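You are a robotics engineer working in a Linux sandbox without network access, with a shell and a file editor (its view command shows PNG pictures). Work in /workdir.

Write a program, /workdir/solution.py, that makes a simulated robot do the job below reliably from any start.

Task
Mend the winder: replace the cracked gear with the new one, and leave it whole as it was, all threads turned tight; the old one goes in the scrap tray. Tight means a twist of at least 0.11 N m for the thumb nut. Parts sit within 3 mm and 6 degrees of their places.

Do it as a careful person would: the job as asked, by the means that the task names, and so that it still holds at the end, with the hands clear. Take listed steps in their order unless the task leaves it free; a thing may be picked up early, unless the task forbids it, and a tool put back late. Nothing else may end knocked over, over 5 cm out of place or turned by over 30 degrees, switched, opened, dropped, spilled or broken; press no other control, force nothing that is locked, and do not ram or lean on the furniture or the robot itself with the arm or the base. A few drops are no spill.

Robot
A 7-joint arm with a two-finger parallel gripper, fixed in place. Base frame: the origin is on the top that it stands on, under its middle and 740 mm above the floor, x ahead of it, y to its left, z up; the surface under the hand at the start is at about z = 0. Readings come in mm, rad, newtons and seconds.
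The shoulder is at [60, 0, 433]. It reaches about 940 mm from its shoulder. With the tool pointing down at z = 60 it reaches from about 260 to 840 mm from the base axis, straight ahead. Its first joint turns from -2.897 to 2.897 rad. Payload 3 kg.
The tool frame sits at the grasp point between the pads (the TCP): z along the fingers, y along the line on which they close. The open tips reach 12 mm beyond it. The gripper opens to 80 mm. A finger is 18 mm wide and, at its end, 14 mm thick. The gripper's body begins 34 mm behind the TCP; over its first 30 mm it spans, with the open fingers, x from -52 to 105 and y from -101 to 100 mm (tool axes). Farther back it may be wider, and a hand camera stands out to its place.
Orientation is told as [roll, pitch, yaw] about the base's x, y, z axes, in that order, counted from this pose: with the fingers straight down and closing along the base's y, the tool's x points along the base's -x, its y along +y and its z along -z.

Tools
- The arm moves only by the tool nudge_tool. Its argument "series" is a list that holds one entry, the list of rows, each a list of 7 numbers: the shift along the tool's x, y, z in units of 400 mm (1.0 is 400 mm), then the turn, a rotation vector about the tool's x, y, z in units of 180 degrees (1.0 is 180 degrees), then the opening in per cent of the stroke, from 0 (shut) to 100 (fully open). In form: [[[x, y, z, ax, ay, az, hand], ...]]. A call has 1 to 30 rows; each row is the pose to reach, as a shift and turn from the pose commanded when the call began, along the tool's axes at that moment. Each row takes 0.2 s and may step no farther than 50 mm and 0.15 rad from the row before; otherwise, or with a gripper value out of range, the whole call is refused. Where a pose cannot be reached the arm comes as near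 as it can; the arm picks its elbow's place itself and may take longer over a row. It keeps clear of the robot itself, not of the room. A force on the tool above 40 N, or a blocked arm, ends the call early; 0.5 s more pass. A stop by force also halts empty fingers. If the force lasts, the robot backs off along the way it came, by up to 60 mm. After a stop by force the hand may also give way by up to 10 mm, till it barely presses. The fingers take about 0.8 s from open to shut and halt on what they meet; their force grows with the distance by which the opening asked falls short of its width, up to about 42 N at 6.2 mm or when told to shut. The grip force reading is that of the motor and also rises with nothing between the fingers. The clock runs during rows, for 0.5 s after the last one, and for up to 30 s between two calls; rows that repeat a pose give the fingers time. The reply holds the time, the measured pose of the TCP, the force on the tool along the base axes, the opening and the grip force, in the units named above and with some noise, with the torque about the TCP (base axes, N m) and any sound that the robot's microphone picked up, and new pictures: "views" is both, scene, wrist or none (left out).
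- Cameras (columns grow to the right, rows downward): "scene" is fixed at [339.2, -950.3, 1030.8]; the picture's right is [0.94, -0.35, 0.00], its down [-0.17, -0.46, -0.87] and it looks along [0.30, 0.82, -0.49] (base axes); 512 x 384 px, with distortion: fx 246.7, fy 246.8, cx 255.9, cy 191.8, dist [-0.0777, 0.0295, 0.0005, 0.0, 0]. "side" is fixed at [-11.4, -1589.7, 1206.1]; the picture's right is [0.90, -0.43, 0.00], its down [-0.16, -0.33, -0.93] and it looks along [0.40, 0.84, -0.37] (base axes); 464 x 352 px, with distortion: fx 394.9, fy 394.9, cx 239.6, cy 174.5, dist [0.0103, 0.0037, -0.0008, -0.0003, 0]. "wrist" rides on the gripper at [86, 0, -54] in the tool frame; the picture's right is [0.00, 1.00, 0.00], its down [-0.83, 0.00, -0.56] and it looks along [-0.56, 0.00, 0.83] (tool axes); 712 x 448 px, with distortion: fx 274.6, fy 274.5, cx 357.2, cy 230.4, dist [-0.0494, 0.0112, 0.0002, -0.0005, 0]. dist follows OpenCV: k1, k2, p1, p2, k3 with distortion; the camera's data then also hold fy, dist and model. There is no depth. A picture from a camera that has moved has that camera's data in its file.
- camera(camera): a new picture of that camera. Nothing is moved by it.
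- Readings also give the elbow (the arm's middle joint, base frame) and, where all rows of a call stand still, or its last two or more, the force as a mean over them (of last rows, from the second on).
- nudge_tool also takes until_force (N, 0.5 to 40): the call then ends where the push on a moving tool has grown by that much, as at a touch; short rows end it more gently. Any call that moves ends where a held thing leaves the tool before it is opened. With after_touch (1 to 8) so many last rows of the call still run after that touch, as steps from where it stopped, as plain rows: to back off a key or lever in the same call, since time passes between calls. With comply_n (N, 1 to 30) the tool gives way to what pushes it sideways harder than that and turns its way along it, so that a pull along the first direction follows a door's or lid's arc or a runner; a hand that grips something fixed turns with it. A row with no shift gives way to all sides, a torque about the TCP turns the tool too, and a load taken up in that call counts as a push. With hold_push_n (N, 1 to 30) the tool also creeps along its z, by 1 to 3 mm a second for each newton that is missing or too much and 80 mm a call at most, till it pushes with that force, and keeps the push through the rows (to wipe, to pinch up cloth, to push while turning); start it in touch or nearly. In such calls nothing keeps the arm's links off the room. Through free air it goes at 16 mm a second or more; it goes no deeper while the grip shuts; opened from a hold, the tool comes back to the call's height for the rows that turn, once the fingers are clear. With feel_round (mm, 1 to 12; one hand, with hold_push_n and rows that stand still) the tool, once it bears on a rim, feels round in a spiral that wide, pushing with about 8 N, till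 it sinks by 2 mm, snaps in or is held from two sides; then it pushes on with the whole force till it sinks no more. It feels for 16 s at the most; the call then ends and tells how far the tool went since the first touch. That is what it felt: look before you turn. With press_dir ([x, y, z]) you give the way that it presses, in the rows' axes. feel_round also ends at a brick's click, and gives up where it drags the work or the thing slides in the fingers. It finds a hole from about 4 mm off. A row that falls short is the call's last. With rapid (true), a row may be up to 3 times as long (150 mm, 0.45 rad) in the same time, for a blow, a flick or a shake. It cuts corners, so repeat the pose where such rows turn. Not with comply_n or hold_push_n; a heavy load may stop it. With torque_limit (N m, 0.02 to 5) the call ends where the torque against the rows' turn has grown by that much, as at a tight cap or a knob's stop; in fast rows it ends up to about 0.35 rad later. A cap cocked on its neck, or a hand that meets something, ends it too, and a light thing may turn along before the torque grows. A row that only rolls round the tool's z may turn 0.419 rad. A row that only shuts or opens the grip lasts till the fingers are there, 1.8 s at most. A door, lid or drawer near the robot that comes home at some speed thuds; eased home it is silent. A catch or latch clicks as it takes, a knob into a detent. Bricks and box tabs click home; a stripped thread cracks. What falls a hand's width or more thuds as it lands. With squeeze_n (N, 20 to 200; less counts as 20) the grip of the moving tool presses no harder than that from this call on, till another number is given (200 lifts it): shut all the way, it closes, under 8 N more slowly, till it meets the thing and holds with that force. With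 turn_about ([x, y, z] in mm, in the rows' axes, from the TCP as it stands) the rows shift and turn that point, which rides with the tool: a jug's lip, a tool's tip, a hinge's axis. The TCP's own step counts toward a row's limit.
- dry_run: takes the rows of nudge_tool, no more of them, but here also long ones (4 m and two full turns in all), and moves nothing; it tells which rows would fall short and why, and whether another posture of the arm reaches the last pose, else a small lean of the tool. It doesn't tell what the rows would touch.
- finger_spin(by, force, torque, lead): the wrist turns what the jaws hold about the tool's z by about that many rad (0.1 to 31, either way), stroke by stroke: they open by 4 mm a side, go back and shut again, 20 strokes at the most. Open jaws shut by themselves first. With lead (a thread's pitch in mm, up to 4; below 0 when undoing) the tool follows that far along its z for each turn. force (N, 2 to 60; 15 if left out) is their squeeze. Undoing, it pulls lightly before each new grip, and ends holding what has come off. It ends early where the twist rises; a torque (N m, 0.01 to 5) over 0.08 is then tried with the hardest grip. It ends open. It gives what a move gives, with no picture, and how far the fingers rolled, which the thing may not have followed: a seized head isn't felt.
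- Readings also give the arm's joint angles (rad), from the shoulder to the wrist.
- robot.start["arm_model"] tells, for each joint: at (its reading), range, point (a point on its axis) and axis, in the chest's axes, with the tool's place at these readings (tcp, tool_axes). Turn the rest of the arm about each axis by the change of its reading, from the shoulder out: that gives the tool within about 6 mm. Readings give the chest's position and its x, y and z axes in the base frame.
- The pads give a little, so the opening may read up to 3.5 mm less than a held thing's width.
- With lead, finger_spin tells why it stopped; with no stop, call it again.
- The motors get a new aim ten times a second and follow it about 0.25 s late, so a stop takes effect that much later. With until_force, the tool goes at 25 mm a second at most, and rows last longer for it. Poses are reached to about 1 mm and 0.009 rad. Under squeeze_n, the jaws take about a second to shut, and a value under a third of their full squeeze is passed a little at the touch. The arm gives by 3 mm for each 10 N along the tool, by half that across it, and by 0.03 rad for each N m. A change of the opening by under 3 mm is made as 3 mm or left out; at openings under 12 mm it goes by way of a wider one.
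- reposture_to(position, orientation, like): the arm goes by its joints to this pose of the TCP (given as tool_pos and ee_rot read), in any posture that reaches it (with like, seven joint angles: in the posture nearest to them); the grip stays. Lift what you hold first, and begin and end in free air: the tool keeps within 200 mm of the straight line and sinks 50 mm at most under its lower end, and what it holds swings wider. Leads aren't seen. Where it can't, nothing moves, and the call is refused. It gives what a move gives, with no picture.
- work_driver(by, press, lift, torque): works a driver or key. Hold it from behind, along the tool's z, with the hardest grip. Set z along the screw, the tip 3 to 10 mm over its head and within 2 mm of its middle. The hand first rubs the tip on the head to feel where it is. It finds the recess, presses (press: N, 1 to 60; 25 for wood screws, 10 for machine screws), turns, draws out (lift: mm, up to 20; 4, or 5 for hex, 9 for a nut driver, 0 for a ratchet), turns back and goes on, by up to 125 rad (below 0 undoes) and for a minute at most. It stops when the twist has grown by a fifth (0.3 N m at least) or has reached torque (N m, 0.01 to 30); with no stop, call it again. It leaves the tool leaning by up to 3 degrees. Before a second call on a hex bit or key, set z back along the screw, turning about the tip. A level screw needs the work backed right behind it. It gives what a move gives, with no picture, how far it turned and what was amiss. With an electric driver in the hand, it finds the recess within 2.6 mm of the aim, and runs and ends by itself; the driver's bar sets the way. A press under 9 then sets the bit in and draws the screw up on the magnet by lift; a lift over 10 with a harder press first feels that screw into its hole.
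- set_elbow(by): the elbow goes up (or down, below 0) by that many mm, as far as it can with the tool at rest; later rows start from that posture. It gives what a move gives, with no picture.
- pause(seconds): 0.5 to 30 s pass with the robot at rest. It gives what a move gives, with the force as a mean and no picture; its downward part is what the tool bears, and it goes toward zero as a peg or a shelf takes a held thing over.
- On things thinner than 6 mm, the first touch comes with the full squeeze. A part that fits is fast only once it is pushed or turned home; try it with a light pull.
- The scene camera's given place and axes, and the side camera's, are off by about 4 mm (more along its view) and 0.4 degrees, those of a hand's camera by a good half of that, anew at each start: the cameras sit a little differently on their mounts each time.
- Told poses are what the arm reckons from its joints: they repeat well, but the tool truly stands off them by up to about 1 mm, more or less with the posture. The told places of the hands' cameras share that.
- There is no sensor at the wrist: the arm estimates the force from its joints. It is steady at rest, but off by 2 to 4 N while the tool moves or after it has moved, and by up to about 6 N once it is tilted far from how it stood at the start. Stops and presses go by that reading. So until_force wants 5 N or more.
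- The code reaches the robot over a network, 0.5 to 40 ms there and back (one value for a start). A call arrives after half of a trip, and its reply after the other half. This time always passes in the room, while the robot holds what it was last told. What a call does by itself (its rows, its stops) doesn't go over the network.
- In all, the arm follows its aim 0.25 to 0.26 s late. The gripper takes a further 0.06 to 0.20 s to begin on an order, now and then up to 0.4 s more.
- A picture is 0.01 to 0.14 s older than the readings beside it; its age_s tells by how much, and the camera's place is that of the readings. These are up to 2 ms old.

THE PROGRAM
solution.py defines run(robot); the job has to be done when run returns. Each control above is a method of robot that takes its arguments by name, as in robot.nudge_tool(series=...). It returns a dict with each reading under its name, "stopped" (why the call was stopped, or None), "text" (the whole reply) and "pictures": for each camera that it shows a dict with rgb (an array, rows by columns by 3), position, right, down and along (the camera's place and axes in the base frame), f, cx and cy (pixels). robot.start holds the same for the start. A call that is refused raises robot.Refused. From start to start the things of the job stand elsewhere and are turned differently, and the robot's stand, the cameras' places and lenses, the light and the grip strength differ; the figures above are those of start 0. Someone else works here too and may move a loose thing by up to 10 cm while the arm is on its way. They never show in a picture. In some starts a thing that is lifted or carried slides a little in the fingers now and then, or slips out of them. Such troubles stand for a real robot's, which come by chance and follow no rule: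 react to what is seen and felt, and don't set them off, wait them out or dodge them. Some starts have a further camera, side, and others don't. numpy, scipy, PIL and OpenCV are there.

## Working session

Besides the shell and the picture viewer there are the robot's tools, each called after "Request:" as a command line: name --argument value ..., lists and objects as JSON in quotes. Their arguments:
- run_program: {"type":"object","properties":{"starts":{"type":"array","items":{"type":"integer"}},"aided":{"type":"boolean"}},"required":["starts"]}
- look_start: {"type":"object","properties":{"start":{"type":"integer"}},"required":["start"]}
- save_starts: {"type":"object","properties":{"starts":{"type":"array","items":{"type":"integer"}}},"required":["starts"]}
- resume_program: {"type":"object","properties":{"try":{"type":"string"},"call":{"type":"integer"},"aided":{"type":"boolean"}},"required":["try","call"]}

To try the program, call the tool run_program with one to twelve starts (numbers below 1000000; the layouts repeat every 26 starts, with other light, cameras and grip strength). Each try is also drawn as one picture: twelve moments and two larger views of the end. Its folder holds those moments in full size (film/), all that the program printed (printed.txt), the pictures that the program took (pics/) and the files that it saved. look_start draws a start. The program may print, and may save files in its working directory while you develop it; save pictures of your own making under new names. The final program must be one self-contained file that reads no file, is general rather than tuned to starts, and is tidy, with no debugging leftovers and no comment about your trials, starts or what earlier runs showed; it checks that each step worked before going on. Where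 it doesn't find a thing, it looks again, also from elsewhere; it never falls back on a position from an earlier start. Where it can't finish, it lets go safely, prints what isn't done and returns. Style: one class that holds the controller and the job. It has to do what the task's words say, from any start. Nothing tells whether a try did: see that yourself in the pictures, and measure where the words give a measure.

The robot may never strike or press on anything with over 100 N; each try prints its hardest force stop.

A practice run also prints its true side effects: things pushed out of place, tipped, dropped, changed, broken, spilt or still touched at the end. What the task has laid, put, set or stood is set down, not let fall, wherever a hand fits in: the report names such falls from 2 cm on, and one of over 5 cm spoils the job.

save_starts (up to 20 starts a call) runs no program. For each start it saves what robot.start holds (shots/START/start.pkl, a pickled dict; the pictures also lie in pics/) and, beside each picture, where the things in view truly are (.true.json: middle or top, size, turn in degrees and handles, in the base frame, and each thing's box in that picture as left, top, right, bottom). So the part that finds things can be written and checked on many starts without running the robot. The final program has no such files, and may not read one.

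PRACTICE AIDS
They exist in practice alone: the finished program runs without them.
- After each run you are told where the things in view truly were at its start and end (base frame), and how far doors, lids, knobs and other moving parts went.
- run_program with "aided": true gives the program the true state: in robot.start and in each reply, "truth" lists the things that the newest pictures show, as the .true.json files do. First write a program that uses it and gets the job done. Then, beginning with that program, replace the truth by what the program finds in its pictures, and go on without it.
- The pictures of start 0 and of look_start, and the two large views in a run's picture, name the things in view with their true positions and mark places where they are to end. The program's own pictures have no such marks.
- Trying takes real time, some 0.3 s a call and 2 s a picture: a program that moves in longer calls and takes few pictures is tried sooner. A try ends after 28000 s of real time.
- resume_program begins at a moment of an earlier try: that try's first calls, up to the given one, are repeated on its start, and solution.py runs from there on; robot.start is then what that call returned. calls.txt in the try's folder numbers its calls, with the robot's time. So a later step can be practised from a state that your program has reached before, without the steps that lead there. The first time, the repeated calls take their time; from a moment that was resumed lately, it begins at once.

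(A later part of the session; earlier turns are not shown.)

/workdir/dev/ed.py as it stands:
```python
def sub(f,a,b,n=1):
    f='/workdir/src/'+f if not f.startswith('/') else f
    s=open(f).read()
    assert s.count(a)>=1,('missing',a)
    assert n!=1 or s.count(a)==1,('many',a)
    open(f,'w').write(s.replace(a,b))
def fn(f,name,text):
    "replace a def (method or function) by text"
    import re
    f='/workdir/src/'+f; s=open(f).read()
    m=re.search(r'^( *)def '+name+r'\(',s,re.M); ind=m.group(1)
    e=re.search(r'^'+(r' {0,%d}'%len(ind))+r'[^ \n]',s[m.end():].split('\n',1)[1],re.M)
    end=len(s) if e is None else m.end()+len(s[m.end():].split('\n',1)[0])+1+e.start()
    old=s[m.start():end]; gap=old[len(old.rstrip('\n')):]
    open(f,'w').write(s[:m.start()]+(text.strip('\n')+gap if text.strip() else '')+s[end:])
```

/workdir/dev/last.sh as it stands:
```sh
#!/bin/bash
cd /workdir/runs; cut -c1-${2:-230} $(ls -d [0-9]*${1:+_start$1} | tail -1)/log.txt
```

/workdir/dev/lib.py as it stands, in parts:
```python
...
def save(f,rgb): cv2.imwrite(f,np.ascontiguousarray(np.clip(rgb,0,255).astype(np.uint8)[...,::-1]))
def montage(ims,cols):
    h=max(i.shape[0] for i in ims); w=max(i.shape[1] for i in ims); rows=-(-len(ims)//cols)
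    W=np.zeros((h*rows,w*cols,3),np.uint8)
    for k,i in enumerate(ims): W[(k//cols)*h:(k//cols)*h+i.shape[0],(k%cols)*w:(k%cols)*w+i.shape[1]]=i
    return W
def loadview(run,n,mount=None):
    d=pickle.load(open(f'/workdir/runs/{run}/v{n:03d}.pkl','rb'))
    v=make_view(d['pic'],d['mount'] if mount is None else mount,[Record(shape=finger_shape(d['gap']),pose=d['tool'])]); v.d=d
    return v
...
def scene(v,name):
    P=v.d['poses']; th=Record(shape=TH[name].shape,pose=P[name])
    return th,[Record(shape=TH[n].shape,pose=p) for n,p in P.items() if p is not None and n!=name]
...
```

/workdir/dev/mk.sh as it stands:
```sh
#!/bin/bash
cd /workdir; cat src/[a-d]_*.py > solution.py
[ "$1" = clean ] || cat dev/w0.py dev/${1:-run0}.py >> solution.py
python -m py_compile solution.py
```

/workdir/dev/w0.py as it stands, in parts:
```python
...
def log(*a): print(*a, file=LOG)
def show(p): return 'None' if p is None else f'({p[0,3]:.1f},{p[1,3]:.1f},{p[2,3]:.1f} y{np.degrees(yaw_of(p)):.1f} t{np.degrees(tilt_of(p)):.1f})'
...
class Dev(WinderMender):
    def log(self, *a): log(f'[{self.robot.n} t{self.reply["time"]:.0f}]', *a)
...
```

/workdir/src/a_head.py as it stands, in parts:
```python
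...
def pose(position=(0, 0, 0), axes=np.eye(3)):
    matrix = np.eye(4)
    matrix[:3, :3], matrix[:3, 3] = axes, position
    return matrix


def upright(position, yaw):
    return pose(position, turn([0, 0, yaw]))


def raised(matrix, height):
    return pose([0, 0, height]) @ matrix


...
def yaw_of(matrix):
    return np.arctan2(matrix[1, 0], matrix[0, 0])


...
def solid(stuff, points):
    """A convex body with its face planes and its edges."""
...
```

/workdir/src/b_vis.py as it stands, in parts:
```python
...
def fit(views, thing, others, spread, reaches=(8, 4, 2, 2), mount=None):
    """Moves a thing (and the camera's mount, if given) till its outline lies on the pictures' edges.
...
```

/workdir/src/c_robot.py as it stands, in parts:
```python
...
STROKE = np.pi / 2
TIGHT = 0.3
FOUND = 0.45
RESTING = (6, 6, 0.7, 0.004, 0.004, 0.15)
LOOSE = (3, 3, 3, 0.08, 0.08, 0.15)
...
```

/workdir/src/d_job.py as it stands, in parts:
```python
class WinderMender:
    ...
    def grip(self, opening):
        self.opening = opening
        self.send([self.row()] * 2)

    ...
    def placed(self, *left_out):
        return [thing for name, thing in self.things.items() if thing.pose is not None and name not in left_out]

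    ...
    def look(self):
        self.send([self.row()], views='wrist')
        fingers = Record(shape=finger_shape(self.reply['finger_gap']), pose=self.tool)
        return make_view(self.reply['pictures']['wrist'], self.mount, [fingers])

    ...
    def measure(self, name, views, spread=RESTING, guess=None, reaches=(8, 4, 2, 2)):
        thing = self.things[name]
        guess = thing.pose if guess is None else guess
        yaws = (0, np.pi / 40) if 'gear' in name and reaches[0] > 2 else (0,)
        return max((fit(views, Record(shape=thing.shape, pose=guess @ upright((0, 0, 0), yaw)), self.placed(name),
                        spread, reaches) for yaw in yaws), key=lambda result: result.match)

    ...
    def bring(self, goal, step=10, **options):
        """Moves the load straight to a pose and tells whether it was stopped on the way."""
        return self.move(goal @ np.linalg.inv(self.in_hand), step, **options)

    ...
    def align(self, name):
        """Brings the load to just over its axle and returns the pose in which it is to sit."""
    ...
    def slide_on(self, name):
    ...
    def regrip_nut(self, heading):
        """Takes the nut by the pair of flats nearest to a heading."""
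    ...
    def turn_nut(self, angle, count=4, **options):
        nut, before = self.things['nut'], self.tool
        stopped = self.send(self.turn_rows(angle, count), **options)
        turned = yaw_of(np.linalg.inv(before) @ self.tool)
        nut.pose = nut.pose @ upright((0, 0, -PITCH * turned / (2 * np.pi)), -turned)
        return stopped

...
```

```bash
cd /workdir; sed -n 1,420p src/d_job.py
```

```text
class WinderMender:
    """Drives the arm, keeps track of the things on the table and does the job."""

    def __init__(self, robot):
        self.robot = robot
        self.mount = np.eye(4)
        self.opening = 80.0
        self.held = None
        self.in_hand = None
        self.things = known_things()
        self.seats = {}
        self.heading = None
        self.threaded = True
        self.table = np.zeros(MAP_POINTS.shape[:2], bool)
        self.clutter = np.zeros(MAP_POINTS.shape[:2], np.float32)
        self.take_reading(robot.start)

    # Moving

    def take_reading(self, reply):
        self.reply = reply
        self.tool = pose(reply['tool_pos'], Rotation.from_euler('xyz', reply['ee_rot']).as_matrix() @ DOWN)
        if self.held:
            self.things[self.held].pose = self.tool @ self.in_hand
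            if reply['finger_gap'] < self.things[self.held].width - 6:
                name, self.held = self.held, None
                raise Trouble(f'the {name} slipped out of the fingers')

    def row(self, offset=np.eye(4)):
        """A row for a pose that is given in the tool's frame."""
        spin = Rotation.from_matrix(offset[:3, :3]).as_rotvec()
        return [float(value) for value in (*offset[:3, 3] / 400, *spin / np.pi, self.opening / 0.8)]

    def send(self, rows, **options):
        """Runs rows and tells whether they were stopped."""
        self.take_reading(self.robot.nudge_tool(series=[rows], **options))
        return bool(self.reply['stopped'])

    def follow(self, poses, **options):
        for first in range(0, len(poses), 20):
            back = np.linalg.inv(self.tool)
            if self.send([self.row(back @ target) for target in poses[first:first + 20]], **options):
                return True
        return False

    def move(self, target, step=30, **options):
        """Goes straight to a pose and tells whether it was stopped on the way."""
        distance, angle = apart(self.tool, target)
        count = int(max(distance / step, angle / 0.13)) + 1
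        spin = Rotation.from_matrix(target[:3, :3] @ self.tool[:3, :3].T).as_rotvec()
        return self.follow([pose(self.tool[:3, 3] + share * (target[:3, 3] - self.tool[:3, 3]),
                                 turn(share * spin) @ self.tool[:3, :3])
                            for share in np.arange(1, count + 1) / count], **options)

    def rise(self, height, step=20, **options):
        return self.move(raised(self.tool, height), step, **options)

    def travel(self, target):
        """Goes to a pose round the robot and over all that stands in the way; a load is kept low."""
        heights, underside, step = self.relief(), self.underside(), 18 if self.held else 35
        start, end = to_polar(self.tool), to_polar(target)
        change = np.abs(end - start)
        length = np.linalg.norm([change[0], change[1] * max(start[0], end[0]), change[2]])
        count = int(max(length / step, (np.linalg.norm(change[3:]) + change[1]) / 0.13)) + 1
        path = np.linspace(start, end, 4 * count + 1)
        least = np.array([point[2] + 22 - clearance(heights, from_polar(point), underside) for point in path])
        kept = [0, -1] if self.held else slice(None)
        least[kept] = np.maximum(least, path[:, 2])[kept]
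        order = np.arange(len(path))
        path[:, 2] = (least - np.maximum(np.abs(order[:, None] - order) - 3, 0) * step / 6).max(1)
        stopped = path[0, 2] > start[2] + 1 and self.rise(path[0, 2] - start[2])
        stopped = stopped or self.follow([from_polar(point) for point in path[4::4]]) or self.move(target, 15)
        if stopped or apart(self.tool, target)[0] > 8:
            raise Trouble('the arm did not get through')

    def grip(self, opening):
        self.opening = opening
        self.send([self.row()] * 2)

    def can_reach(self, *targets):
        ends = [to_polar(target) for target in (self.tool, *targets)]
        path = np.concatenate([np.linspace(start, end, 6)[1:] for start, end in zip(ends, ends[1:])])
        rows = [self.row(np.linalg.inv(self.tool) @ from_polar(point)) for point in path]
        return not self.robot.dry_run(series=[rows]).get('would fall short')

    # The map

    def placed(self, *left_out):
        return [thing for name, thing in self.things.items() if thing.pose is not None and name not in left_out]

    def relief(self, *left_out):
        """The heights of all that stands on the table, widened by a margin."""
        heights = height_map(self.placed(self.held, *left_out) + [STAND])
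        return cv2.dilate(np.maximum(heights, self.clutter), cv2.getStructuringElement(cv2.MORPH_ELLIPSE, (5, 5)))

    def room(self, *left_out):
        """For each place on the table, how far it is to the next thing or edge."""
        return distance_to(~self.table | (height_map(self.placed(self.held, *left_out) + [STAND]) > 0))

    def underside(self):
        """The low points of the hand and its load, in the tool's frame."""
        gap = self.reply['finger_gap']
        points = [HAND_UNDERSIDE, [(x, side * (gap / 2 + y), 12) for x in (-9, 9) for y in (0, 14) for side in (-1, 1)]]
        if self.held:
            corners = corners_of(Record(shape=self.things[self.held].shape, pose=np.eye(4)))
            points += [apply(self.in_hand, corners * [share, share, 1]) for share in (0.3, 0.65, 1)]
        return np.concatenate(points)

    def chart_table(self, views):
        """Marks the table's free top, and counts what else stands on it as a steep obstacle."""
        seen, free = np.zeros_like(self.table), height_map(self.placed()) > 0
        shaded = np.zeros_like(seen)
        for view in views:
            pixels = project(view, MAP_POINTS)
            inside = sample((~hidden(view, [])).astype(np.float32), pixels, 0) > 0.99
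            plain = sample((~hidden(view, self.placed() + [STAND])).astype(np.float32), pixels, 0) > 0.99
            free |= plain & (sample(likeness(view, STUFF['table']), pixels, 0) > 0.35)
            shaded |= inside & ~plain
            seen |= plain
        free = cv2.medianBlur((free | shaded & ~seen).astype(np.uint8), 5)
        labels = cv2.connectedComponents(free)[1]
        self.table = labels == read_map(labels, self.things['winder'].pose[:3, 3])
        span = cv2.fillConvexPoly(np.zeros_like(free), cv2.convexHull(cv2.findNonZero(self.table.astype(np.uint8))), 1)
        self.clutter = np.minimum(2.5 * distance_to(self.table | ~seen), 280).astype(np.float32) * span

    # Seeing

    def look(self):
        self.send([self.row()], views='wrist')
        fingers = Record(shape=finger_shape(self.reply['finger_gap']), pose=self.tool)
        return make_view(self.reply['pictures']['wrist'], self.mount, [fingers])

    def overview(self, point, height=SURVEY_HEIGHT):
        """Looks steeply down on a point."""
        radius, bearing = np.clip(radius_of(point) + 20, 300, 680), np.clip(bearing_of(point), -1.7, 1.7)
        self.travel(hand_pose(point_at(radius, bearing, height), bearing, np.interp(radius, (300, 680), (-0.55, -0.15))))
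        return self.look()

    def overviews(self):
        """Views of the whole table, the nearest first."""
        points = [point_at(radius, bearing, 0) for radius, count in ((330, 4), (640, 5))
                  for bearing in np.linspace(-1.35, 1.35, count)]
        while points:
            nearest = np.argmin([np.linalg.norm(point[:2] - self.tool[:2, 3]) for point in points])
            yield self.overview(points.pop(nearest))

    def measure(self, name, views, spread=RESTING, guess=None, reaches=(8, 4, 2, 2)):
        thing = self.things[name]
        guess = thing.pose if guess is None else guess
        yaws = (0, np.pi / 40) if 'gear' in name and reaches[0] > 2 else (0,)
        return max((fit(views, Record(shape=thing.shape, pose=guess @ upright((0, 0, 0), yaw)), self.placed(name),
                        spread, reaches) for yaw in yaws), key=lambda result: result.match)

    def square_up(self, name, view, spread):
        """A gear's teeth tell its yaw but for whole teeth; the square on its hub tells those."""
        gear = self.things[name]
        around = self.placed(name) + [Record(shape=gear.shape[:2], pose=gear.pose)]
        squares = [fit([view], Record(shape=gear.shape[2:4], pose=gear.pose @ upright((0, 0, 0), yaw)), around,
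                       (0.5, 0.5, 0.3, 1e-3, 1e-3, 0.2), (3, 2, 2)) for yaw in np.arange(-2, 3) * np.pi / 10]
        square = max(squares, key=lambda result: result.match)
        teeth = round(wrap(yaw_of(np.linalg.inv(gear.pose) @ square.pose), np.pi / 2) / (np.pi / 20))
        return self.measure(name, [view], spread, gear.pose @ upright((0, 0, 0), teeth * np.pi / 20), (2, 2))

    def seek(self, name, view, middle, radius):
        """Searches a picture for a thing that stands on the table."""
        thing = self.things[name]
        turns = {'tray': 48, 'crank': 36, 'winder': 72, 'nut': 2}.get(name, 1)
        yaws = np.arange(turns) * 2 * np.pi / thing.symmetry / turns
        results = [self.measure(name, [view], RESTING, peak.pose, (10, 6, 3, 2))
                   for peak in sweep(view, thing.shape, np.eye(4), middle, radius, yaws)]
        return max(results, key=lambda result: result.match, default=Record(match=0, pose=None))

    def locate(self, name):
        """Measures a thing where it was last; if it is not there, looks for it from farther and farther off."""
        thing, view = self.things[name], self.look()
        result = self.measure(name, [view])
        if result.match < FOUND:
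            place, thing.pose = thing.pose[:3, 3], None
            self.travel(raised(self.tool, max(200 - self.tool[2, 3], 0)))
            wider = chain([view], (self.overview(place, height) for height in (260, SURVEY_HEIGHT)), self.overviews())
            results = (self.seek(name, view, view.camera[:3, 3], 1.2 * view.camera[2, 3]) for view in wider)
            result = next((result for result in results if result.match >= FOUND), None)
            if result is None:
                thing.pose = pose(place)
                raise Trouble(f'the {name} was not found')
        thing.pose = result.pose

    def measure_load(self):
        """Measures how the held part sits in the fingers."""
        name, view = self.held, self.look()
        thing = self.things[name]
        result = self.measure(name, [view], LOOSE, reaches=(12, 8, 4, 2, 2))
        if result.match < FOUND:
            raise Trouble(f'the {name} does not sit well in the fingers')
        thing.pose = result.pose
        if name == 'new gear':
            thing.pose = self.square_up(name, view, LOOSE).pose
        self.in_hand = np.linalg.inv(self.tool) @ thing.pose
        return view

    def survey(self):
        """Looks over the table from above till the winder, the new gear and the tray are found."""
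        self.grip(80)
        self.rise(max(SURVEY_HEIGHT - self.tool[2, 3], 0))
        missing, views, fresh = ['winder', 'new gear', 'tray'], [], self.overviews()
        for number in range(20):
            if number == len(views):
                views += islice(fresh, 1)
            for view in views[number:number + 1]:
                for name in list(missing):
                    glimpse = self.seek(name, view, view.camera[:3, 3], 550)
                    if glimpse.match > 0.6 * FOUND:
                        views.append(self.overview(glimpse.pose[:3, 3]))
                        result = self.seek(name, views[-1], glimpse.pose[:3, 3], 120)
                        if result.match >= FOUND:
                            self.things[name].pose = result.pose
                            missing.remove(name)
            if not missing:
                return self.chart_table(views)
        raise Trouble(f'the {missing[0]} was not found')

    def study_winder(self):
        """Measures the winder, and with it the camera's true place on the hand, from several sides."""
        winder = self.things['winder']
        above = apply(winder.pose, [-35, 0, 180])
        self.heading = min(yaw_of(winder.pose) + np.array([0, np.pi]),
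                           key=lambda heading: abs(to_polar(hand_pose(above, heading))[5] - 0.3))
        views = []
        for swing, lean in ((0, -0.45), (-0.8, 0), (0, 0.1), (0.8, 0)):
            self.travel(hand_pose(above, self.heading + swing, lean))
            views.append(self.look())
        result = fit(views, winder, self.placed('winder'), (6, 6, 0.01, 1e-4, 1e-4, 0.1), (12, 8, 4, 2, 2), self.mount)
        if result.match < FOUND:
            raise Trouble('the winder could not be measured')
        self.mount, winder.pose, self.things['plate'].pose = result.mount, None, result.pose
        for name in FITTED:
            self.things[name].pose = result.pose @ at_rest(name, self.things[name].seat)
        for name, thing in self.things.items():
            if hasattr(thing, 'seat'):
                self.seats[name] = upright(apply(result.pose, thing.seat), yaw_of(result.pose))

    # Taking and putting

    def plan_grasp(self, name, goals):
        """The easiest pose of the hand at a part from which it can also be brought to one of its goals."""
        thing, heights = self.things[name], self.relief(name)
        level = upright(thing.pose[:3, 3], yaw_of(thing.pose))
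        plans = []
        for heading in thing.headings:
            for lean in thing.leans:
                grasp = hand_pose(apply(thing.pose, thing.grasp - [0, 0, 6 * lean]), yaw_of(level) + heading, lean)
                ends = [goal @ np.linalg.inv(level) @ grasp for goal in goals]
                costs = [effort(heights, end) for end in ends]
                plans.append((effort(heights, grasp) + min(costs), grasp, ends[np.argmin(costs)]))
        for _, grasp, end in sorted(plans, key=lambda plan: plan[0])[:25]:
            if self.can_reach(raised(grasp, 60), grasp, raised(grasp, 60), raised(end, 60), end):
                return grasp
        raise Trouble(f'the {name} is out of reach')

    def hover(self, name):
        """How high the hand stands over a grasp, to see the part with the fingers well above it."""
        thing = self.things[name]
        return corners_of(thing)[:, 2].max() - apply(thing.pose, thing.grasp)[2] + 45

    def pick(self, name, goals):
        thing = self.things[name]
        self.grip(thing.width + 24)
        for _ in range(4):
            if name == 'new gear' and radius_of(thing.pose[:3, 3]) > REACH:
                self.draw_nearer(name)
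            grasp, expected = self.plan_grasp(name, goals), thing.pose
            self.travel(raised(grasp, self.hover(name)))
            self.locate(name)
            if np.linalg.norm(thing.pose[:3, 3] - expected[:3, 3]) < 10 and self.close_in(name, grasp):
                break
        else:
            raise Trouble(f'the fingers did not get round the {name}')
        self.take_hold(name)
        self.lift_out(name)

    def close_in(self, name, grasp):
        """Lowers the open fingers round a part and tells whether it is between them."""
        thing = self.things[name]
        grasp[:2, 3] = apply(thing.pose, thing.grasp)[:2]
        if self.move(raised(grasp, self.hover(name) - 28), 15) or self.move(grasp, 4, until_force=8):
            self.rise(self.hover(name))
            return False
        result = self.measure(name, [self.look()])
        miss = apply(result.pose, thing.grasp)[:2] - self.tool[:2, 3]
        if result.match < FOUND or np.linalg.norm(miss) > 5:
            self.rise(self.hover(name))
            return False
        thing.pose = result.pose
        if np.linalg.norm(miss) > 0.8:
            self.move(pose([*miss, 0]) @ self.tool)
        return True

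    def take_hold(self, name):
        thing = self.things[name]
        self.grip(0)
        if abs(self.reply['finger_gap'] - thing.width) > 4:
            raise Trouble(f'the fingers missed the {name}')
        self.held, self.in_hand = name, np.linalg.inv(self.tool) @ thing.pose
        self.measure_load()

    def lift_out(self, name):
        """Lifts a part that was just taken off its axle, or off the table and out from under the stand."""
        thing, seat = self.things[name], self.seats[name]
        position = thing.pose[:3, 3]
        if np.linalg.norm(position[:2] - seat[:2, 3]) < 4:
            for _ in range(3):
                if not self.rise(seat[2, 3] + thing.entry + 8 - thing.pose[2, 3], 3, until_force=15):
                    return
            raise Trouble(f'the {name} does not come off')
        self.rise(15, 5)
        away = off_stand(position)
        short = np.linalg.norm(corners_of(thing)[:, :2] - position[:2], axis=1).max() + 20 - np.linalg.norm(away)
        if short > 0:
            self.move(pose(away / np.linalg.norm(away) * short) @ self.tool, 8)

    def carry(self, goals, height):
        """Brings the load over the easiest of its goals; returns that goal and the view from there."""
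        for _ in range(3):
            heights, to_tool = self.relief(), np.linalg.inv(self.in_hand)
            ranked = sorted(goals, key=lambda goal: effort(heights, goal @ to_tool))
            goal = next((goal for goal in ranked[:12]
                         if self.can_reach(raised(goal @ to_tool, height), goal @ to_tool)), None)
            if goal is None:
                raise Trouble(f'the place for the {self.held} is out of reach')
            self.travel(raised(goal @ to_tool, height))
            view = self.measure_load()
            distance, angle = apart(self.things[self.held].pose, raised(goal, height))
            if distance < 8 and angle < 0.15:
                return goal, view
        raise Trouble(f'the {self.held} keeps shifting in the fingers')

    def bring(self, goal, step=10, **options):
        """Moves the load straight to a pose and tells whether it was stopped on the way."""
        return self.move(goal @ np.linalg.inv(self.in_hand), step, **options)

    def let_go(self):
        name, self.held = self.held, None
        self.grip(self.things[name].width + 14)
        self.rise(self.hover(name), 12)

    def set_down(self, goals):
        name = self.held
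        goal, _ = self.carry(goals, 32)
        self.bring(raised(goal, 6), 4, until_force=8)
        self.bring(raised(goal, -4), 1, until_force=6)
        if self.things[name].pose[2, 3] - goal[2, 3] > 8:
            raise Trouble(f'something is in the way of the {name}')
        self.let_go()
        self.things[name].pose = goal
        self.locate(name)

    def free_places(self, name):
        """Poses for a part on a clear patch of the table near the winder."""
        axle, gear = self.seats['new gear'][:3, 3], self.things['new gear'].pose[:3, 3]
        points = MAP_POINTS[::2, ::2].reshape(-1, 3)
        distance = np.linalg.norm(points[:, :2] - axle[:2], axis=1)
        shortfalls = (5 * (74 - read_map(self.room(name), points)), 5 * (150 - distance),
                      0.02 * (read_map(distance_to(self.clutter > 40), points) < 130) * 1e4,
                      2 * (np.abs(radius_of(points) - 490) - 190), 270 - np.linalg.norm(points - gear, axis=1))
        spot = points[np.argmin(distance + 4 * np.maximum(shortfalls, 0).sum(0))]
        corners = corners_of(Record(shape=self.things[name].shape, pose=np.eye(4)))
        middle = (corners.min(0) + corners.max(0)) / 2 * [1, 1, 0]
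        return [upright(spot, yaw) @ pose(-middle) for yaw in np.arange(16) * np.pi / 8]

    def places_in_tray(self):
        """Poses for the gear on the tray's floor: in its middle, unless the stand overhangs that."""
        tray = self.things['tray'].pose
        spots = [apply(tray, [x, y, TRAY_FLOOR]) for x in (0, -11, 11) for y in (0, -11, 11)]
        spot = max(spots, key=lambda point: min(np.linalg.norm(off_stand(point)), 85))
        return [upright(spot, yaw) for yaw in np.arange(16) * np.pi / 8]

    def places_on_axle(self, name):
        count = self.things[name].symmetry
        return [self.seats[name] @ upright((0, 0, 0), 2 * np.pi * k / count) for k in range(count)]

    def draw_nearer(self, name):
        """Slides a gear that lies out of reach toward the robot, with the shut fingers pressed on its face."""
        gear = self.things[name]
        for _ in range(4):
            self.overview(gear.pose[:3, 3], 200)
            self.locate(name)
            centre = gear.pose[:3, 3]
            if radius_of(centre) <= REACH:
                return self.grip(gear.width + 24)
            touch, way = self.plan_slide(name)
            self.grip(0)
            self.travel(raised(touch, 45))
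            self.locate(name)
            if np.linalg.norm(gear.pose[:3, 3] - centre) > 6:
                continue
            self.move(raised(touch, 10), 10)
            self.move(raised(touch, -6), 1.5, until_force=6)
            start = self.tool
            self.move(pose(way) @ start, 4, hold_push_n=6, press_dir=[float(x) for x in -start[2, :3]])
            gear.pose = pose([*(self.tool - start)[:2, 3], 0]) @ gear.pose
            self.rise(60)
        raise Trouble(f'the {name} could not be drawn nearer')

    def plan_slide(self, name):
        """The hand's pose on the gear's face, and the shortest clear way from there to within reach."""
        centre, room, heights = self.things[name].pose[:3, 3], self.room(name), self.relief(name)
        bearing, plans = bearing_of(centre), []
        for angle in bearing + np.pi + np.linspace(-1.2, 1.2, 25):
            direction = np.array([np.cos(angle), np.sin(angle), 0])
            steps = np.arange(10, 260, 5)[:, None] * direction
            steps = steps[:np.argmax(np.append(radius_of(centre + steps) < REACH - 14, True)) + 1]
            for lean in (0.2, 0.35, 0.5):
                touch = hand_pose(centre + 44 * direction + [0, 0, 24 + 8 * lean], bearing, lean)
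                tight = max(72 - read_map(room, centre + steps).min(), 0)
                low = max(3 - min(clearance(heights, pose(step) @ touch, HAND_UNDERSIDE) for step in steps), 0)
                plans.append((len(steps) + 5 * (tight + low) + 10 * lean, touch, steps[-1]))
        for _, touch, way in sorted(plans, key=lambda plan: plan[0])[:30]:
            if self.can_reach(raised(touch, 45), raised(touch, -6)):
                return touch, way
        raise Trouble(f'the {name} is out of reach')
```

```bash
cd /workdir; sed -n '421,$p' src/d_job.py
```

```text
    # Fitting parts

    def align(self, name):
        """Brings the load to just over its axle and returns the pose in which it is to sit."""
        thing = self.things[name]
        goal, view = self.carry(self.places_on_axle(name), thing.entry + 8)
        base = 'new gear' if name == 'crank' else 'plate'
        result = self.measure(base, [view], (1.5, 1.5, 0.3, 1e-3, 1e-3, 0.03), reaches=(2, 2, 2))
        if name == 'crank':
            goal = upright([*result.pose[:2, 3], goal[2, 3]],
                           yaw_of(goal) + wrap(yaw_of(result.pose) - yaw_of(goal), np.pi / 2))
        self.note(name, goal, result)
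        self.bring(raised(goal, thing.entry + 3))
        return goal

    def slide_on(self, name):
        thing = self.things[name]
        goal = self.align(name)
        self.bring(raised(goal, -3), 1.5, until_force=7)
        if thing.pose[2, 3] - goal[2, 3] > 2:
            raise Trouble(f'the {name} does not go onto its axle')
        self.let_go()
        thing.pose = goal
        self.locate(name)

    def turn_rows(self, angle, count=4):
        """Rows that turn the nut; a positive angle tightens it."""
        return [self.row(upright((0, 0, PITCH * share / (2 * np.pi)), share))
                for share in angle * np.arange(1, count + 1) / count]

    def regrip_nut(self, heading):
        """Takes the nut by the pair of flats nearest to a heading."""
        nut = self.things['nut']
        self.opening = nut.width + 11
        heading += wrap(yaw_of(nut.pose) - heading, np.pi / 4)
        target = hand_pose(apply(nut.pose, nut.grasp), heading)
        start = to_polar(self.tool)
        self.follow([from_polar(point) for point in np.linspace(start, to_polar(target), 14)[1:]])
        self.grip(0)
        if abs(self.reply['finger_gap'] - nut.width) > 4:
            raise Trouble('the fingers missed the nut')

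    def turn_nut(self, angle, count=4, **options):
        nut, before = self.things['nut'], self.tool
        stopped = self.send(self.turn_rows(angle, count), **options)
        turned = yaw_of(np.linalg.inv(before) @ self.tool)
        nut.pose = nut.pose @ upright((0, 0, -PITCH * turned / (2 * np.pi)), -turned)
        return stopped

    def nut_is_free(self):
        """Pulls lightly at the nut; if it stays, the hand goes back."""
        height = self.tool[2, 3]
        self.send([self.row(pose([0, 0, -3.5]))] * 2)
        if self.tool[2, 3] - height > 1.6:
            return True
        self.send([self.row(pose([0, 0, 3.5]))])
        return False

    def unscrew_nut(self):
        nut = self.things['nut']
        self.grip(nut.width + 11)
        self.travel(hand_pose(apply(nut.pose, nut.grasp) + [0, 0, 30], self.heading - STROKE / 2))
        self.locate('nut')
        self.move(hand_pose(apply(nut.pose, nut.grasp), self.heading - STROKE / 2), 4, until_force=8)
        self.locate('nut')
        self.note('nut', self.seats['nut'], Record(pose=nut.pose, match=0))
        nut.pose = upright(nut.pose[:3, 3], yaw_of(nut.pose))
        self.seats['nut'] = nut.pose
        for _ in range(50):
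            self.regrip_nut(self.heading - STROKE / 2)
            self.turn_nut(-STROKE)
            if self.nut_is_free():
                self.threaded = False
                nut.pose = raised(nut.pose, 3)
                self.take_hold('nut')
                return self.lift_out('nut')
            self.grip(nut.width + 11)
        raise Trouble('the nut does not come off')

    def note(self, *args):
        pass

    # The job

    def put_aside(self, name):
        places = self.free_places(name)
        if self.held != name:
            self.unscrew_nut() if name == 'nut' and self.threaded else self.pick(name, places)
        self.set_down(places)

    def scrap(self, name):
        if self.held != name:
            self.pick(name, self.places_in_tray())
        self.set_down(self.places_in_tray())

    def refit(self, name):
        if self.held != name:
            self.pick(name, self.places_on_axle(name))
        self.slide_on(name)

    def steps(self):
        return [(self.survey,), (self.study_winder,), (self.put_aside, 'nut'), (self.put_aside, 'crank'),
                (self.put_aside, 'bobbin'), (self.scrap, 'cracked gear'), (self.refit, 'new gear'),
                (self.refit, 'bobbin'), (self.refit, 'crank')]


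def run(robot):
    WinderMender(robot).survey()
```

```bash
cd /workdir; ls dev runs | head -80; ls runs/018_start0 | head -100; dev/last.sh 0 200 | tail -70
```

```text
dev:
P.json
a.png
b.png
base.py
col.py
crop.py
ed.py
exp.py
geo.py
geofit.py
groups.pkl
last.sh
lay.py
lib.py
mk.sh
pk.py
run0.py
shapes.py
summ.py
t.py
t2.py
vis.py
w0.png
w0.py
w1.png
w2.png
wrap.py

runs:
003_start0
004_start0
005_start0
006_start0
007_start0
008_start0
009_start0
010_start0
011_start0
012_start7
014_start3
014_start7
014_start8
015_start3
015_start8
016_start3
017_start0
018_start0
calls.txt
film
film.png
log.txt
pics
printed.txt
solution.py
state0.pkl
state1.pkl
state2.pkl
state3.pkl
state4.pkl
state5.pkl
state6.pkl
state7.pkl
v005.pkl
v008.pkl
v011.pkl
v015.pkl
v018.pkl
v021.pkl
v024.pkl
v027.pkl
v031.pkl
v033.pkl
v177.pkl
v183.pkl
v188.pkl
v195.pkl
v200.pkl
v203.pkl
v205.pkl
v211.pkl
v216.pkl
v222.pkl
v225.pkl
v227.pkl
v233.pkl
v238.pkl
v243.pkl
v246.pkl
v248.pkl
v256.pkl
v261.pkl
v267.pkl
v268.pkl
v273.pkl
v281.pkl
v282.pkl
v287.pkl
v290.pkl
v292.pkl
v298.pkl
v303.pkl
v310.pkl
v316.pkl
v319.pkl
v321.pkl
v327.pkl
v333.pkl
v338.pkl
v341.pkl
v343.pkl
v344.pkl
[191 t272]   seek nut v188 0.25 (588.2,235.1,0.0 y1.3 t0.0) true [674.0, 172.0, 9.0] y-23.0 t0
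[195 t276]   seek nut v195 0.73 (675.1,171.8,-0.1 y21.5 t0.0) true [674.0, 172.0, 9.0] y-23.0 t0
[195 t276] === step 2 done
   cpu 1.4 mount [ 1.76 -2.11 -2.14]
[197 t277]   grasp crank [594.97   0.5   87.79  -0.     0.     0.29]
[200 t280]   measure crank v200 0.77 (548.7,251.5,56.0 y44.6 t4.1) moved [ 0.11  0.02 -0.01] true [564.0, 266.0, 78.0] y45.0 t4
[203 t284]   measure crank v203 0.80 (548.5,251.4,56.0 y44.7 t4.1) moved [-0.15 -0.06  0.06] true [564.0, 266.0, 78.0] y45.0 t4
[205 t286]   measure crank v205 0.79 (548.3,251.1,56.4 y43.4 t5.2) moved [-0.17 -0.31  0.31] true [564.0, 266.0, 77.0] y43.0 t5
[211 t294]   measure crank v211 0.92 (577.3,100.3,32.3 y22.5 t0.4) moved [ 0.16 -0.12  0.17] true [595.0, 108.0, 55.0] y23.0 t0
   [213] nudge_tool {'until_force': 6} STOP tool_pos: [619.2, 117.9, 35.2] | force: [-0.4, 0.0, 1.7] | ft_torque: [0.01, -0.03, 0.0] | finger_gap: 17.7 | stopped in row 10: the force on the tool chang
[213 t298]   let go crank (578.1,100.2,0.1 y22.4 t0.1) [-0.4, 0.0, 1.7] [0.01, -0.03, 0.0] [0.14, 0.834, 0.052, 2.059, -0.065, 0.15, -0.188]
[216 t302]   measure crank v216 0.56 (577.8,100.6,0.0 y22.4 t0.1) moved [0.32 0.3  0.  ] true [596.0, 108.0, 23.0] y23.0 t0
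[216 t302] === step 3 done
   cpu 0.5 mount [ 1.76 -2.11 -2.14]
[218 t303]   grasp bobbin [472.94   0.42 115.37  -0.     0.     0.1 ]
[222 t307]   measure bobbin v222 0.78 (491.3,194.4,20.3 y45.2 t0.2) moved [ 0.02  0.13 -0.06] true [491.0, 194.0, 77.0] y45.0 t0
[225 t311]   measure bobbin v225 0.73 (491.3,194.4,19.9 y45.6 t0.2) moved [ 0.03  0.04 -0.43] true [491.0, 194.0, 77.0] y45.0 t0
[227 t313]   measure bobbin v227 0.72 (491.3,194.4,20.2 y45.4 t0.5) moved [-0.05 -0.01  0.29] true [491.0, 193.0, 77.0] y45.0 t0
[233 t323]   measure bobbin v233 0.78 (508.9,28.1,31.7 y20.0 t0.5) moved [ 0.34 -0.02 -0.1 ] true [508.0, 28.0, 89.0] y22.0 t0
   [235] nudge_tool {'until_force': 6} STOP tool_pos: [507.2, 28.6, 94.2] | force: [0.3, 0.1, -0.6] | ft_torque: [0.1, -0.04, 0.01] | finger_gap: 32.0 | stopped in row 10: the force on the tool change
[235 t328]   let go bobbin (508.3,28.0,-0.9 y22.5 t0.2) [0.3, 0.1, -0.6] [0.1, -0.04, 0.01] [0.061, 0.504, 0.0, 2.501, -0.023, 0.129, -0.089]
[238 t331]   measure bobbin v238 0.86 (508.3,27.9,-1.0 y20.5 t0.1) moved [ 0.29 -0.08 -1.04] true [507.0, 28.0, 56.0] y25.0 t0
[238 t331] === step 4 done
   cpu 0.5 mount [ 1.76 -2.11 -2.14]
[240 t332]   grasp cracked gear [549.46   0.48  46.48  -0.     0.     0.31]
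[243 t336]   measure cracked gear v243 0.82 (548.6,251.6,20.6 y44.3 t0.2) moved [0.05 0.1  0.13] true [548.0, 251.0, 43.0] y44.0 t0
[246 t340]   measure cracked gear v246 0.75 (548.6,251.5,20.7 y44.4 t0.2) moved [ 0.04 -0.16  0.09] true [548.0, 251.0, 43.0] y44.0 t0
[248 t342]   measure cracked gear v248 0.77 (548.9,251.1,20.7 y44.4 t0.3) moved [ 0.18 -0.31 -0.01] true [548.0, 251.0, 43.0] y44.0 t0
[256 t359]   measure cracked gear v256 0.65 (269.0,-143.9,33.8 y-22.5 t0.3) moved [1.21 0.02 0.02] true [267.0, -143.0, 56.0] y-23.0 t0
   [258] nudge_tool {'until_force': 6} STOP tool_pos: [268.1, -143.1, 29.0] | force: [-1.1, -1.2, -2.3] | ft_torque: [0.13, -0.2, 0.11] | finger_gap: 29.9 | stopped in row 8: the force on the tool cha
[258 t363]   let go cracked gear (268.4,-143.5,3.1 y-22.6 t0.1) [-1.1, -1.2, -2.3] [0.13, -0.2, 0.11] [-0.6, 0.728, -0.002, 2.902, -0.002, -0.489, -0.216]
[261 t367]   measure cracked gear v261 0.70 (269.0,-143.7,3.1 y-22.6 t0.0) moved [ 0.25 -0.13  1.12] true [267.0, -143.0, 26.0] y-23.0 t0
[261 t367] === step 5 done
   cpu 1.2 mount [ 1.76 -2.11 -2.14]
[268 t377]   measure new gear v268 0.77 (681.5,447.2,-0.5 y1.0 t0.0) moved [-1.81  0.23  0.03] true [681.0, 446.0, 22.0] y-62.0 t0
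[273 t382]   measure new gear v273 0.76 (681.4,446.9,0.0 y1.0 t0.1) moved [-0.19 -0.29  0.52] true [681.0, 446.0, 22.0] y-62.0 t0
   [275] nudge_tool {'until_force': 6} STOP tool_pos: [652.2, 414.9, 26.4] | force: [0.7, -0.6, -1.9] | ft_torque: [0.11, 0.01, 0.22] | finger_gap: 0.0 | stopped in row 11: the force on the tool chang
[282 t394]   measure new gear v282 0.80 (668.9,433.3,-0.4 y9.8 t0.2) moved [-0.16 -0.54 -0.48] true [668.0, 432.0, 22.0] y-62.0 t0
[284 t396]   grasp new gear [747.37   0.62  25.55  -0.     0.    -0.18]
[287 t399]   measure new gear v287 0.83 (668.5,432.9,-0.4 y18.9 t0.2) moved [-0.37 -0.44  0.07] true [668.0, 432.0, 22.0] y-62.0 t0
[290 t403]   measure new gear v290 0.76 (668.4,432.7,0.0 y27.8 t0.2) moved [-0.15 -0.18  0.41] true [668.0, 432.0, 22.0] y-62.0 t0
[292 t406]   measure new gear v292 0.75 (668.6,432.1,0.0 y27.9 t0.2) moved [ 0.19 -0.58  0.01] true [668.0, 432.0, 22.0] y-62.0 t0
[292 t406]   measure new gear v292 0.74 (668.6,432.1,0.0 y18.9 t0.2) moved [ 0.01 -0.   -0.01] true [668.0, 432.0, 22.0] y-62.0 t0
[298 t412]   measure new gear v298 0.68 (548.2,251.2,82.5 y44.8 t0.2) moved [-0.02  0.12  0.03] true [548.0, 251.0, 105.0] y-36.0 t0
[298 t412]   measure new gear v298 0.69 (548.2,251.2,82.5 y53.8 t0.2) moved [-0.    0.   -0.01] true [548.0, 251.0, 105.0] y-36.0 t0
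[303 t416]   measure new gear v303 0.72 (548.1,250.8,82.3 y44.7 t0.3) moved [ 0.17 -0.16  0.  ] true [547.0, 250.0, 104.0] y-45.0 t0
[303 t416]   measure new gear v303 0.72 (548.1,250.8,82.3 y44.7 t0.3) moved [-0. -0.  0.] true [547.0, 250.0, 104.0] y-45.0 t0
[303 t416]   measure plate v303 0.92 (548.8,251.2,-0.2 y45.0 t0.1) moved [ 0.31 -0.33  0.3 ] 
[303 t416]   note new gear (548.5,251.5,20.5 y45.0 t0.0) (548.8,251.2,-0.2 y45.0 t0.1)
   [307] nudge_tool {'until_force': 7} STOP tool_pos: [548.3, 252.5, 46.5] | force: [0.6, -0.8, 1.1] | ft_torque: [0.1, 0.11, 0.15] | finger_gap: 29.9 | stopped in row 1: the force on the tool changed
[307 t427]   let go new gear (548.8,251.6,20.8 y44.8 t0.2) [0.6, -0.8, 1.1] [0.1, 0.11, 0.15] [0.459, 0.773, 0.014, 2.101, -0.031, 0.262, -0.232]
[310 t430]   measure new gear v310 0.92 (548.6,251.8,20.7 y44.8 t0.1) moved [0.03 0.23 0.2 ] true [548.0, 251.0, 43.0] y-45.0 t0
[310 t430] === step 6 done
   cpu 2.1 mount [ 1.76 -2.11 -2.14]
[312 t432]   grasp bobbin [449.17   0.06  93.96  -0.     0.     0.3 ]
[316 t436]   measure bobbin v316 0.87 (508.1,27.9,-1.1 y22.8 t0.1) moved [-0.2   0.03 -0.04] true [507.0, 28.0, 56.0] y25.0 t0
[319 t440]   measure bobbin v319 0.73 (508.0,28.0,-1.1 y24.0 t0.1) moved [-0.09  0.07  0.02] true [507.0, 28.0, 56.0] y25.0 t0
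[321 t442]   measure bobbin v321 0.74 (508.0,27.8,-1.0 y23.7 t0.2) moved [-0.03 -0.23  0.06] true [507.0, 27.0, 56.0] y25.0 t0
[327 t449]   measure bobbin v327 0.77 (490.4,193.4,77.0 y47.8 t0.4) moved [-0.13 -0.34 -0.14] true [490.0, 193.0, 134.0] y46.0 t0
[327 t449]   measure plate v327 0.92 (549.1,251.8,-0.5 y45.1 t0.1) moved [0.59 0.22 0.01] 
[327 t449]   note bobbin (491.3,194.2,20.4 y45.0 t0.0) (549.1,251.8,-0.5 y45.1 t0.1)
[330 t458]   let go bobbin (491.2,194.7,19.9 y45.4 t0.3) [-0.7, -2.3, 4.4] [0.11, 0.04, 0.01] [0.374, 0.473, 0.04, 2.438, -0.049, 0.23, -0.229]
[333 t462]   measure bobbin v333 0.89 (491.1,194.6,20.1 y44.7 t0.1) moved [-0.15  0.37 -0.26] true [490.0, 194.0, 77.0] y43.0 t0
[333 t462] === step 7 done
   cpu 0.5 mount [ 1.76 -2.11 -2.14]
[335 t463]   grasp crank [572.     0.21  34.97  -0.     0.     0.18]
[338 t466]   measure crank v338 0.58 (577.9,100.7,0.3 y22.3 t0.2) moved [0.07 0.07 0.25] true [596.0, 108.0, 23.0] y23.0 t0
[341 t470]   measure crank v341 0.61 (578.0,100.5,0.1 y22.3 t0.1) moved [ 0.11 -0.24 -0.2 ] true [596.0, 108.0, 23.0] y23.0 t0
[343 t472]   measure crank v343 0.42 (578.3,100.2,-0.8 y21.8 t1.3) moved [ 0.35 -0.23 -0.85] true [596.0, 107.0, 23.0] y22.0 t0
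[343 t472] TROUBLE the crank does not sit well in the fingers
```

View /workdir/start0/pics/000_scene.png

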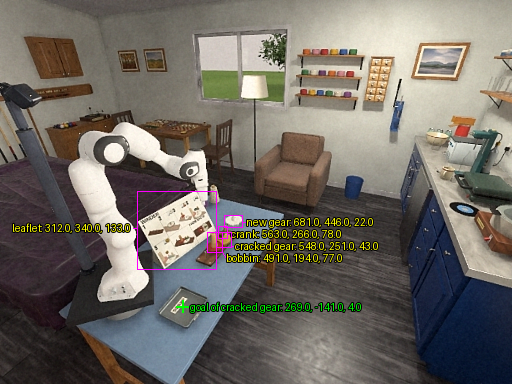

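```bash
cd /workdir; cat > /tmp/a.py <<'E'
exec(open('/workdir/dev/lib.py').read())
ims=[loadview('018_start0',n).rgb for n in (8,18,33,327)]
save('dev/a.png',montage(ims,2))
E
python /tmp/a.py; cat runs/018_start0/printed.txt | tail -30; sed -n 25,50p runs/018_start0/calls.txt
```

```text
TROUBLE the crank does not sit well in the fingers
25 38.9 s nudge_tool
26 39.6 s nudge_tool
27 40.3 s nudge_tool
28 42.2 s nudge_tool
29 45.4 s nudge_tool
30 46.1 s nudge_tool
31 46.9 s nudge_tool
32 49.1 s nudge_tool
33 49.8 s nudge_tool
34 53.0 s nudge_tool
35 54.3 s nudge_tool
36 55.6 s nudge_tool
37 56.6 s nudge_tool
38 57.3 s nudge_tool
39 58.4 s nudge_tool
40 61.5 s nudge_tool
41 62.7 s nudge_tool
42 64.0 s nudge_tool
43 64.9 s nudge_tool
44 65.7 s nudge_tool
45 66.8 s nudge_tool
46 69.9 s nudge_tool
47 71.2 s nudge_tool
48 72.6 s nudge_tool
49 73.5 s nudge_tool
50 74.2 s nudge_tool
```

View /workdir/dev/a.png

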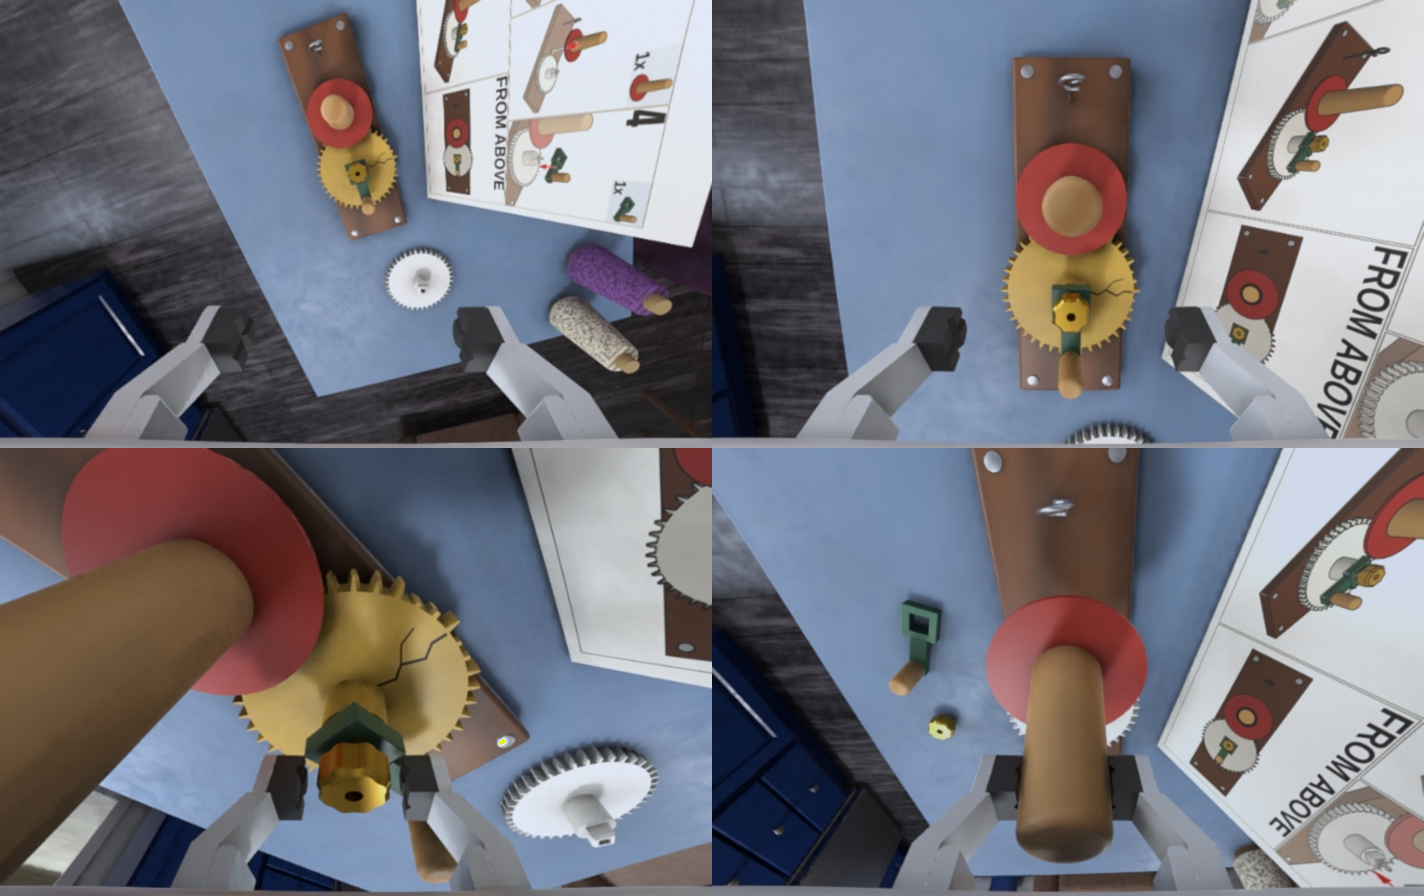

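```bash
cd /workdir; cat > /tmp/e.py <<'E'
exec(open('/workdir/dev/ed.py').read())
fn('d_job.py','square_up','''
    def square_up(self, view):
        """The new gear's teeth tell its yaw but for whole teeth; the square on its hub tells those."""
        gear = self.things['new gear']
        around = self.placed('new gear') + [Record(shape=gear.shape[:2], pose=gear.pose)]
        square = [solid('steel', gear.shape[2].points), gear.shape[3]]
        poses = [gear.pose @ upright((0, 0, 0), teeth * np.pi / 20) for teeth in range(-5, 5)]
        gear.pose = max(poses, key=lambda guess: fit([view], Record(shape=square, pose=guess), around,
                                                     (0.3,) * 3 + (1e-3,) * 3, (2, 2)).match)
''')
sub('d_job.py',"            thing.pose = self.square_up(name, view, LOOSE).pose\n","            self.square_up(view)\n")
sub('c_robot.py','FOUND = 0.45','FOUND = 0.55')
sub('d_job.py','''    def note(self, *args):''','''    def screw_on(self):
        nut = self.things['nut']
        goal = self.align('nut')
        self.bring(raised(goal, nut.entry - 3), 1, until_force=6)
        self.log('contact', show(nut.pose), self.reply['force'])
        for k in range(36):
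            st = self.turn_nut(STROKE, torque_limit=0.15)
            self.log('stroke', k, st, show(self.tool), self.reply['force'], self.reply['ft_torque'], self.reply['finger_gap'])
            self.held = None
            if st:
                break
            self.grip(nut.width + 11)
            if k < 4 or k % 4 == 0:
                self.measure('nut', [self.look()])
            self.regrip_nut(self.heading + STROKE / 2)

    def note(self, *args):''')
sub('d_job.py',"        self.slide_on(name)\n","        self.screw_on() if name == 'nut' else self.slide_on(name)\n")
sub('d_job.py',"(self.refit, 'bobbin'), (self.refit, 'crank')]","(self.refit, 'bobbin'), (self.refit, 'crank'), (self.refit, 'nut')]")
sub('d_job.py','''        count = self.things[name].symmetry
''','''        count = self.things[name].symmetry
''')
E
python /tmp/e.py; dev/mk.sh; cat > /tmp/a.py <<'E'
exec(open('/workdir/dev/lib.py').read())
for n in (290,292,298,303,310):
    v=loadview('018_start0',n); th,o=scene(v,'new gear')
    r=fit([v],th,o,LOOSE); th.pose=r.pose
    around=o+[Record(shape=th.shape[:2],pose=th.pose)]
    sq=[solid('steel', th.shape[2].points), th.shape[3]]
    print(n,round(r.match,2),[(round(np.degrees(yaw_of(th.pose))+9*k),round(fit([v],Record(shape=sq,pose=th.pose@upright((0,0,0),k*np.pi/20)),around,(0.3,)*3+(1e-3,)*3,(2,2)).match,2)) for k in range(-5,5)],[t['yaw'] for t in v.d['truth'] if t['name']=='new gear'])
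E
python /tmp/a.py | sed 's/np.float64//g'
```

```text
290 0.86 [(-26, (0.16)), (-17, (0.17)), (-8, (0.13)), (1, (0.19)), (10, (0.2)), (19, (0.3)), (28, (0.58)), (37, (0.35)), (46, (0.19)), (55, (0.19))] [-62.0]
292 0.89 [(-17, (0.17)), (-8, (0.16)), (1, (0.17)), (10, (0.18)), (19, (0.32)), (28, (0.56)), (37, (0.31)), (46, (0.19)), (55, (0.15)), (64, (0.17))] [-62.0]
298 0.79 [(0, (0.16)), (9, (0.17)), (18, (0.17)), (27, (0.19)), (36, (0.21)), (45, (0.35)), (54, (0.58)), (63, (0.32)), (72, (0.22)), (81, (0.18))] [-36.0]
303 0.86 [(0, (0.17)), (9, (0.14)), (18, (0.16)), (27, (0.21)), (36, (0.36)), (45, (0.6)), (54, (0.35)), (63, (0.2)), (72, (0.16)), (81, (0.16))] [-45.0]
310 0.93 [(0, (0.14)), (9, (0.15)), (18, (0.19)), (27, (0.12)), (36, (0.2)), (45, (0.44)), (54, (0.3)), (63, (0.15)), (72, (0.17)), (81, (0.18))] [-45.0]
```

Request:
resume_program --try "018_start0" --call 333 --aided true

```text
start 0: the program ran to its end; ended at 545 s after 61 calls; force stops 0; side effects: none; picture: runs/019_start0/film.png
truly, at the start (base frame, mm): new gear middle [681.0, 446.0, 22.0], turned -62.0 degrees; bobbin middle [491.0, 194.0, 77.0], turned 45.0 degrees; crank middle [563.0, 266.0, 78.0], turned 45.0 degrees; thumb nut middle [548.0, 251.0, 76.0], turned 45.0 degrees; cracked gear middle [548.0, 251.0, 43.0], turned 45.0 degrees; scrap tray top [269.0, -141.0, 4.0], turned 45.0 degrees; leaflet middle [312.0, 340.0, 133.0], turned 34.0 degrees
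truly, at the end (base frame, mm): new gear middle [548.0, 251.0, 43.0], turned -45.0 degrees; bobbin middle [490.0, 194.0, 77.0], turned 43.0 degrees; crank middle [568.0, 271.0, 74.0], turned 45.0 degrees; thumb nut middle [674.0, 172.0, 9.0], turned -23.0 degrees; cracked gear middle [267.0, -143.0, 26.0], turned -23.0 degrees; scrap tray top [269.0, -141.0, 4.0], turned 45.0 degrees; weaving cone middle [509.0, 707.0, 75.0], turned 45.0 degrees; leaflet middle [312.0, 340.0, 133.0], turned 34.0 degrees
revived /workdir/runs/018_start0/state7.pkl
TROUBLE the crank was not found
```

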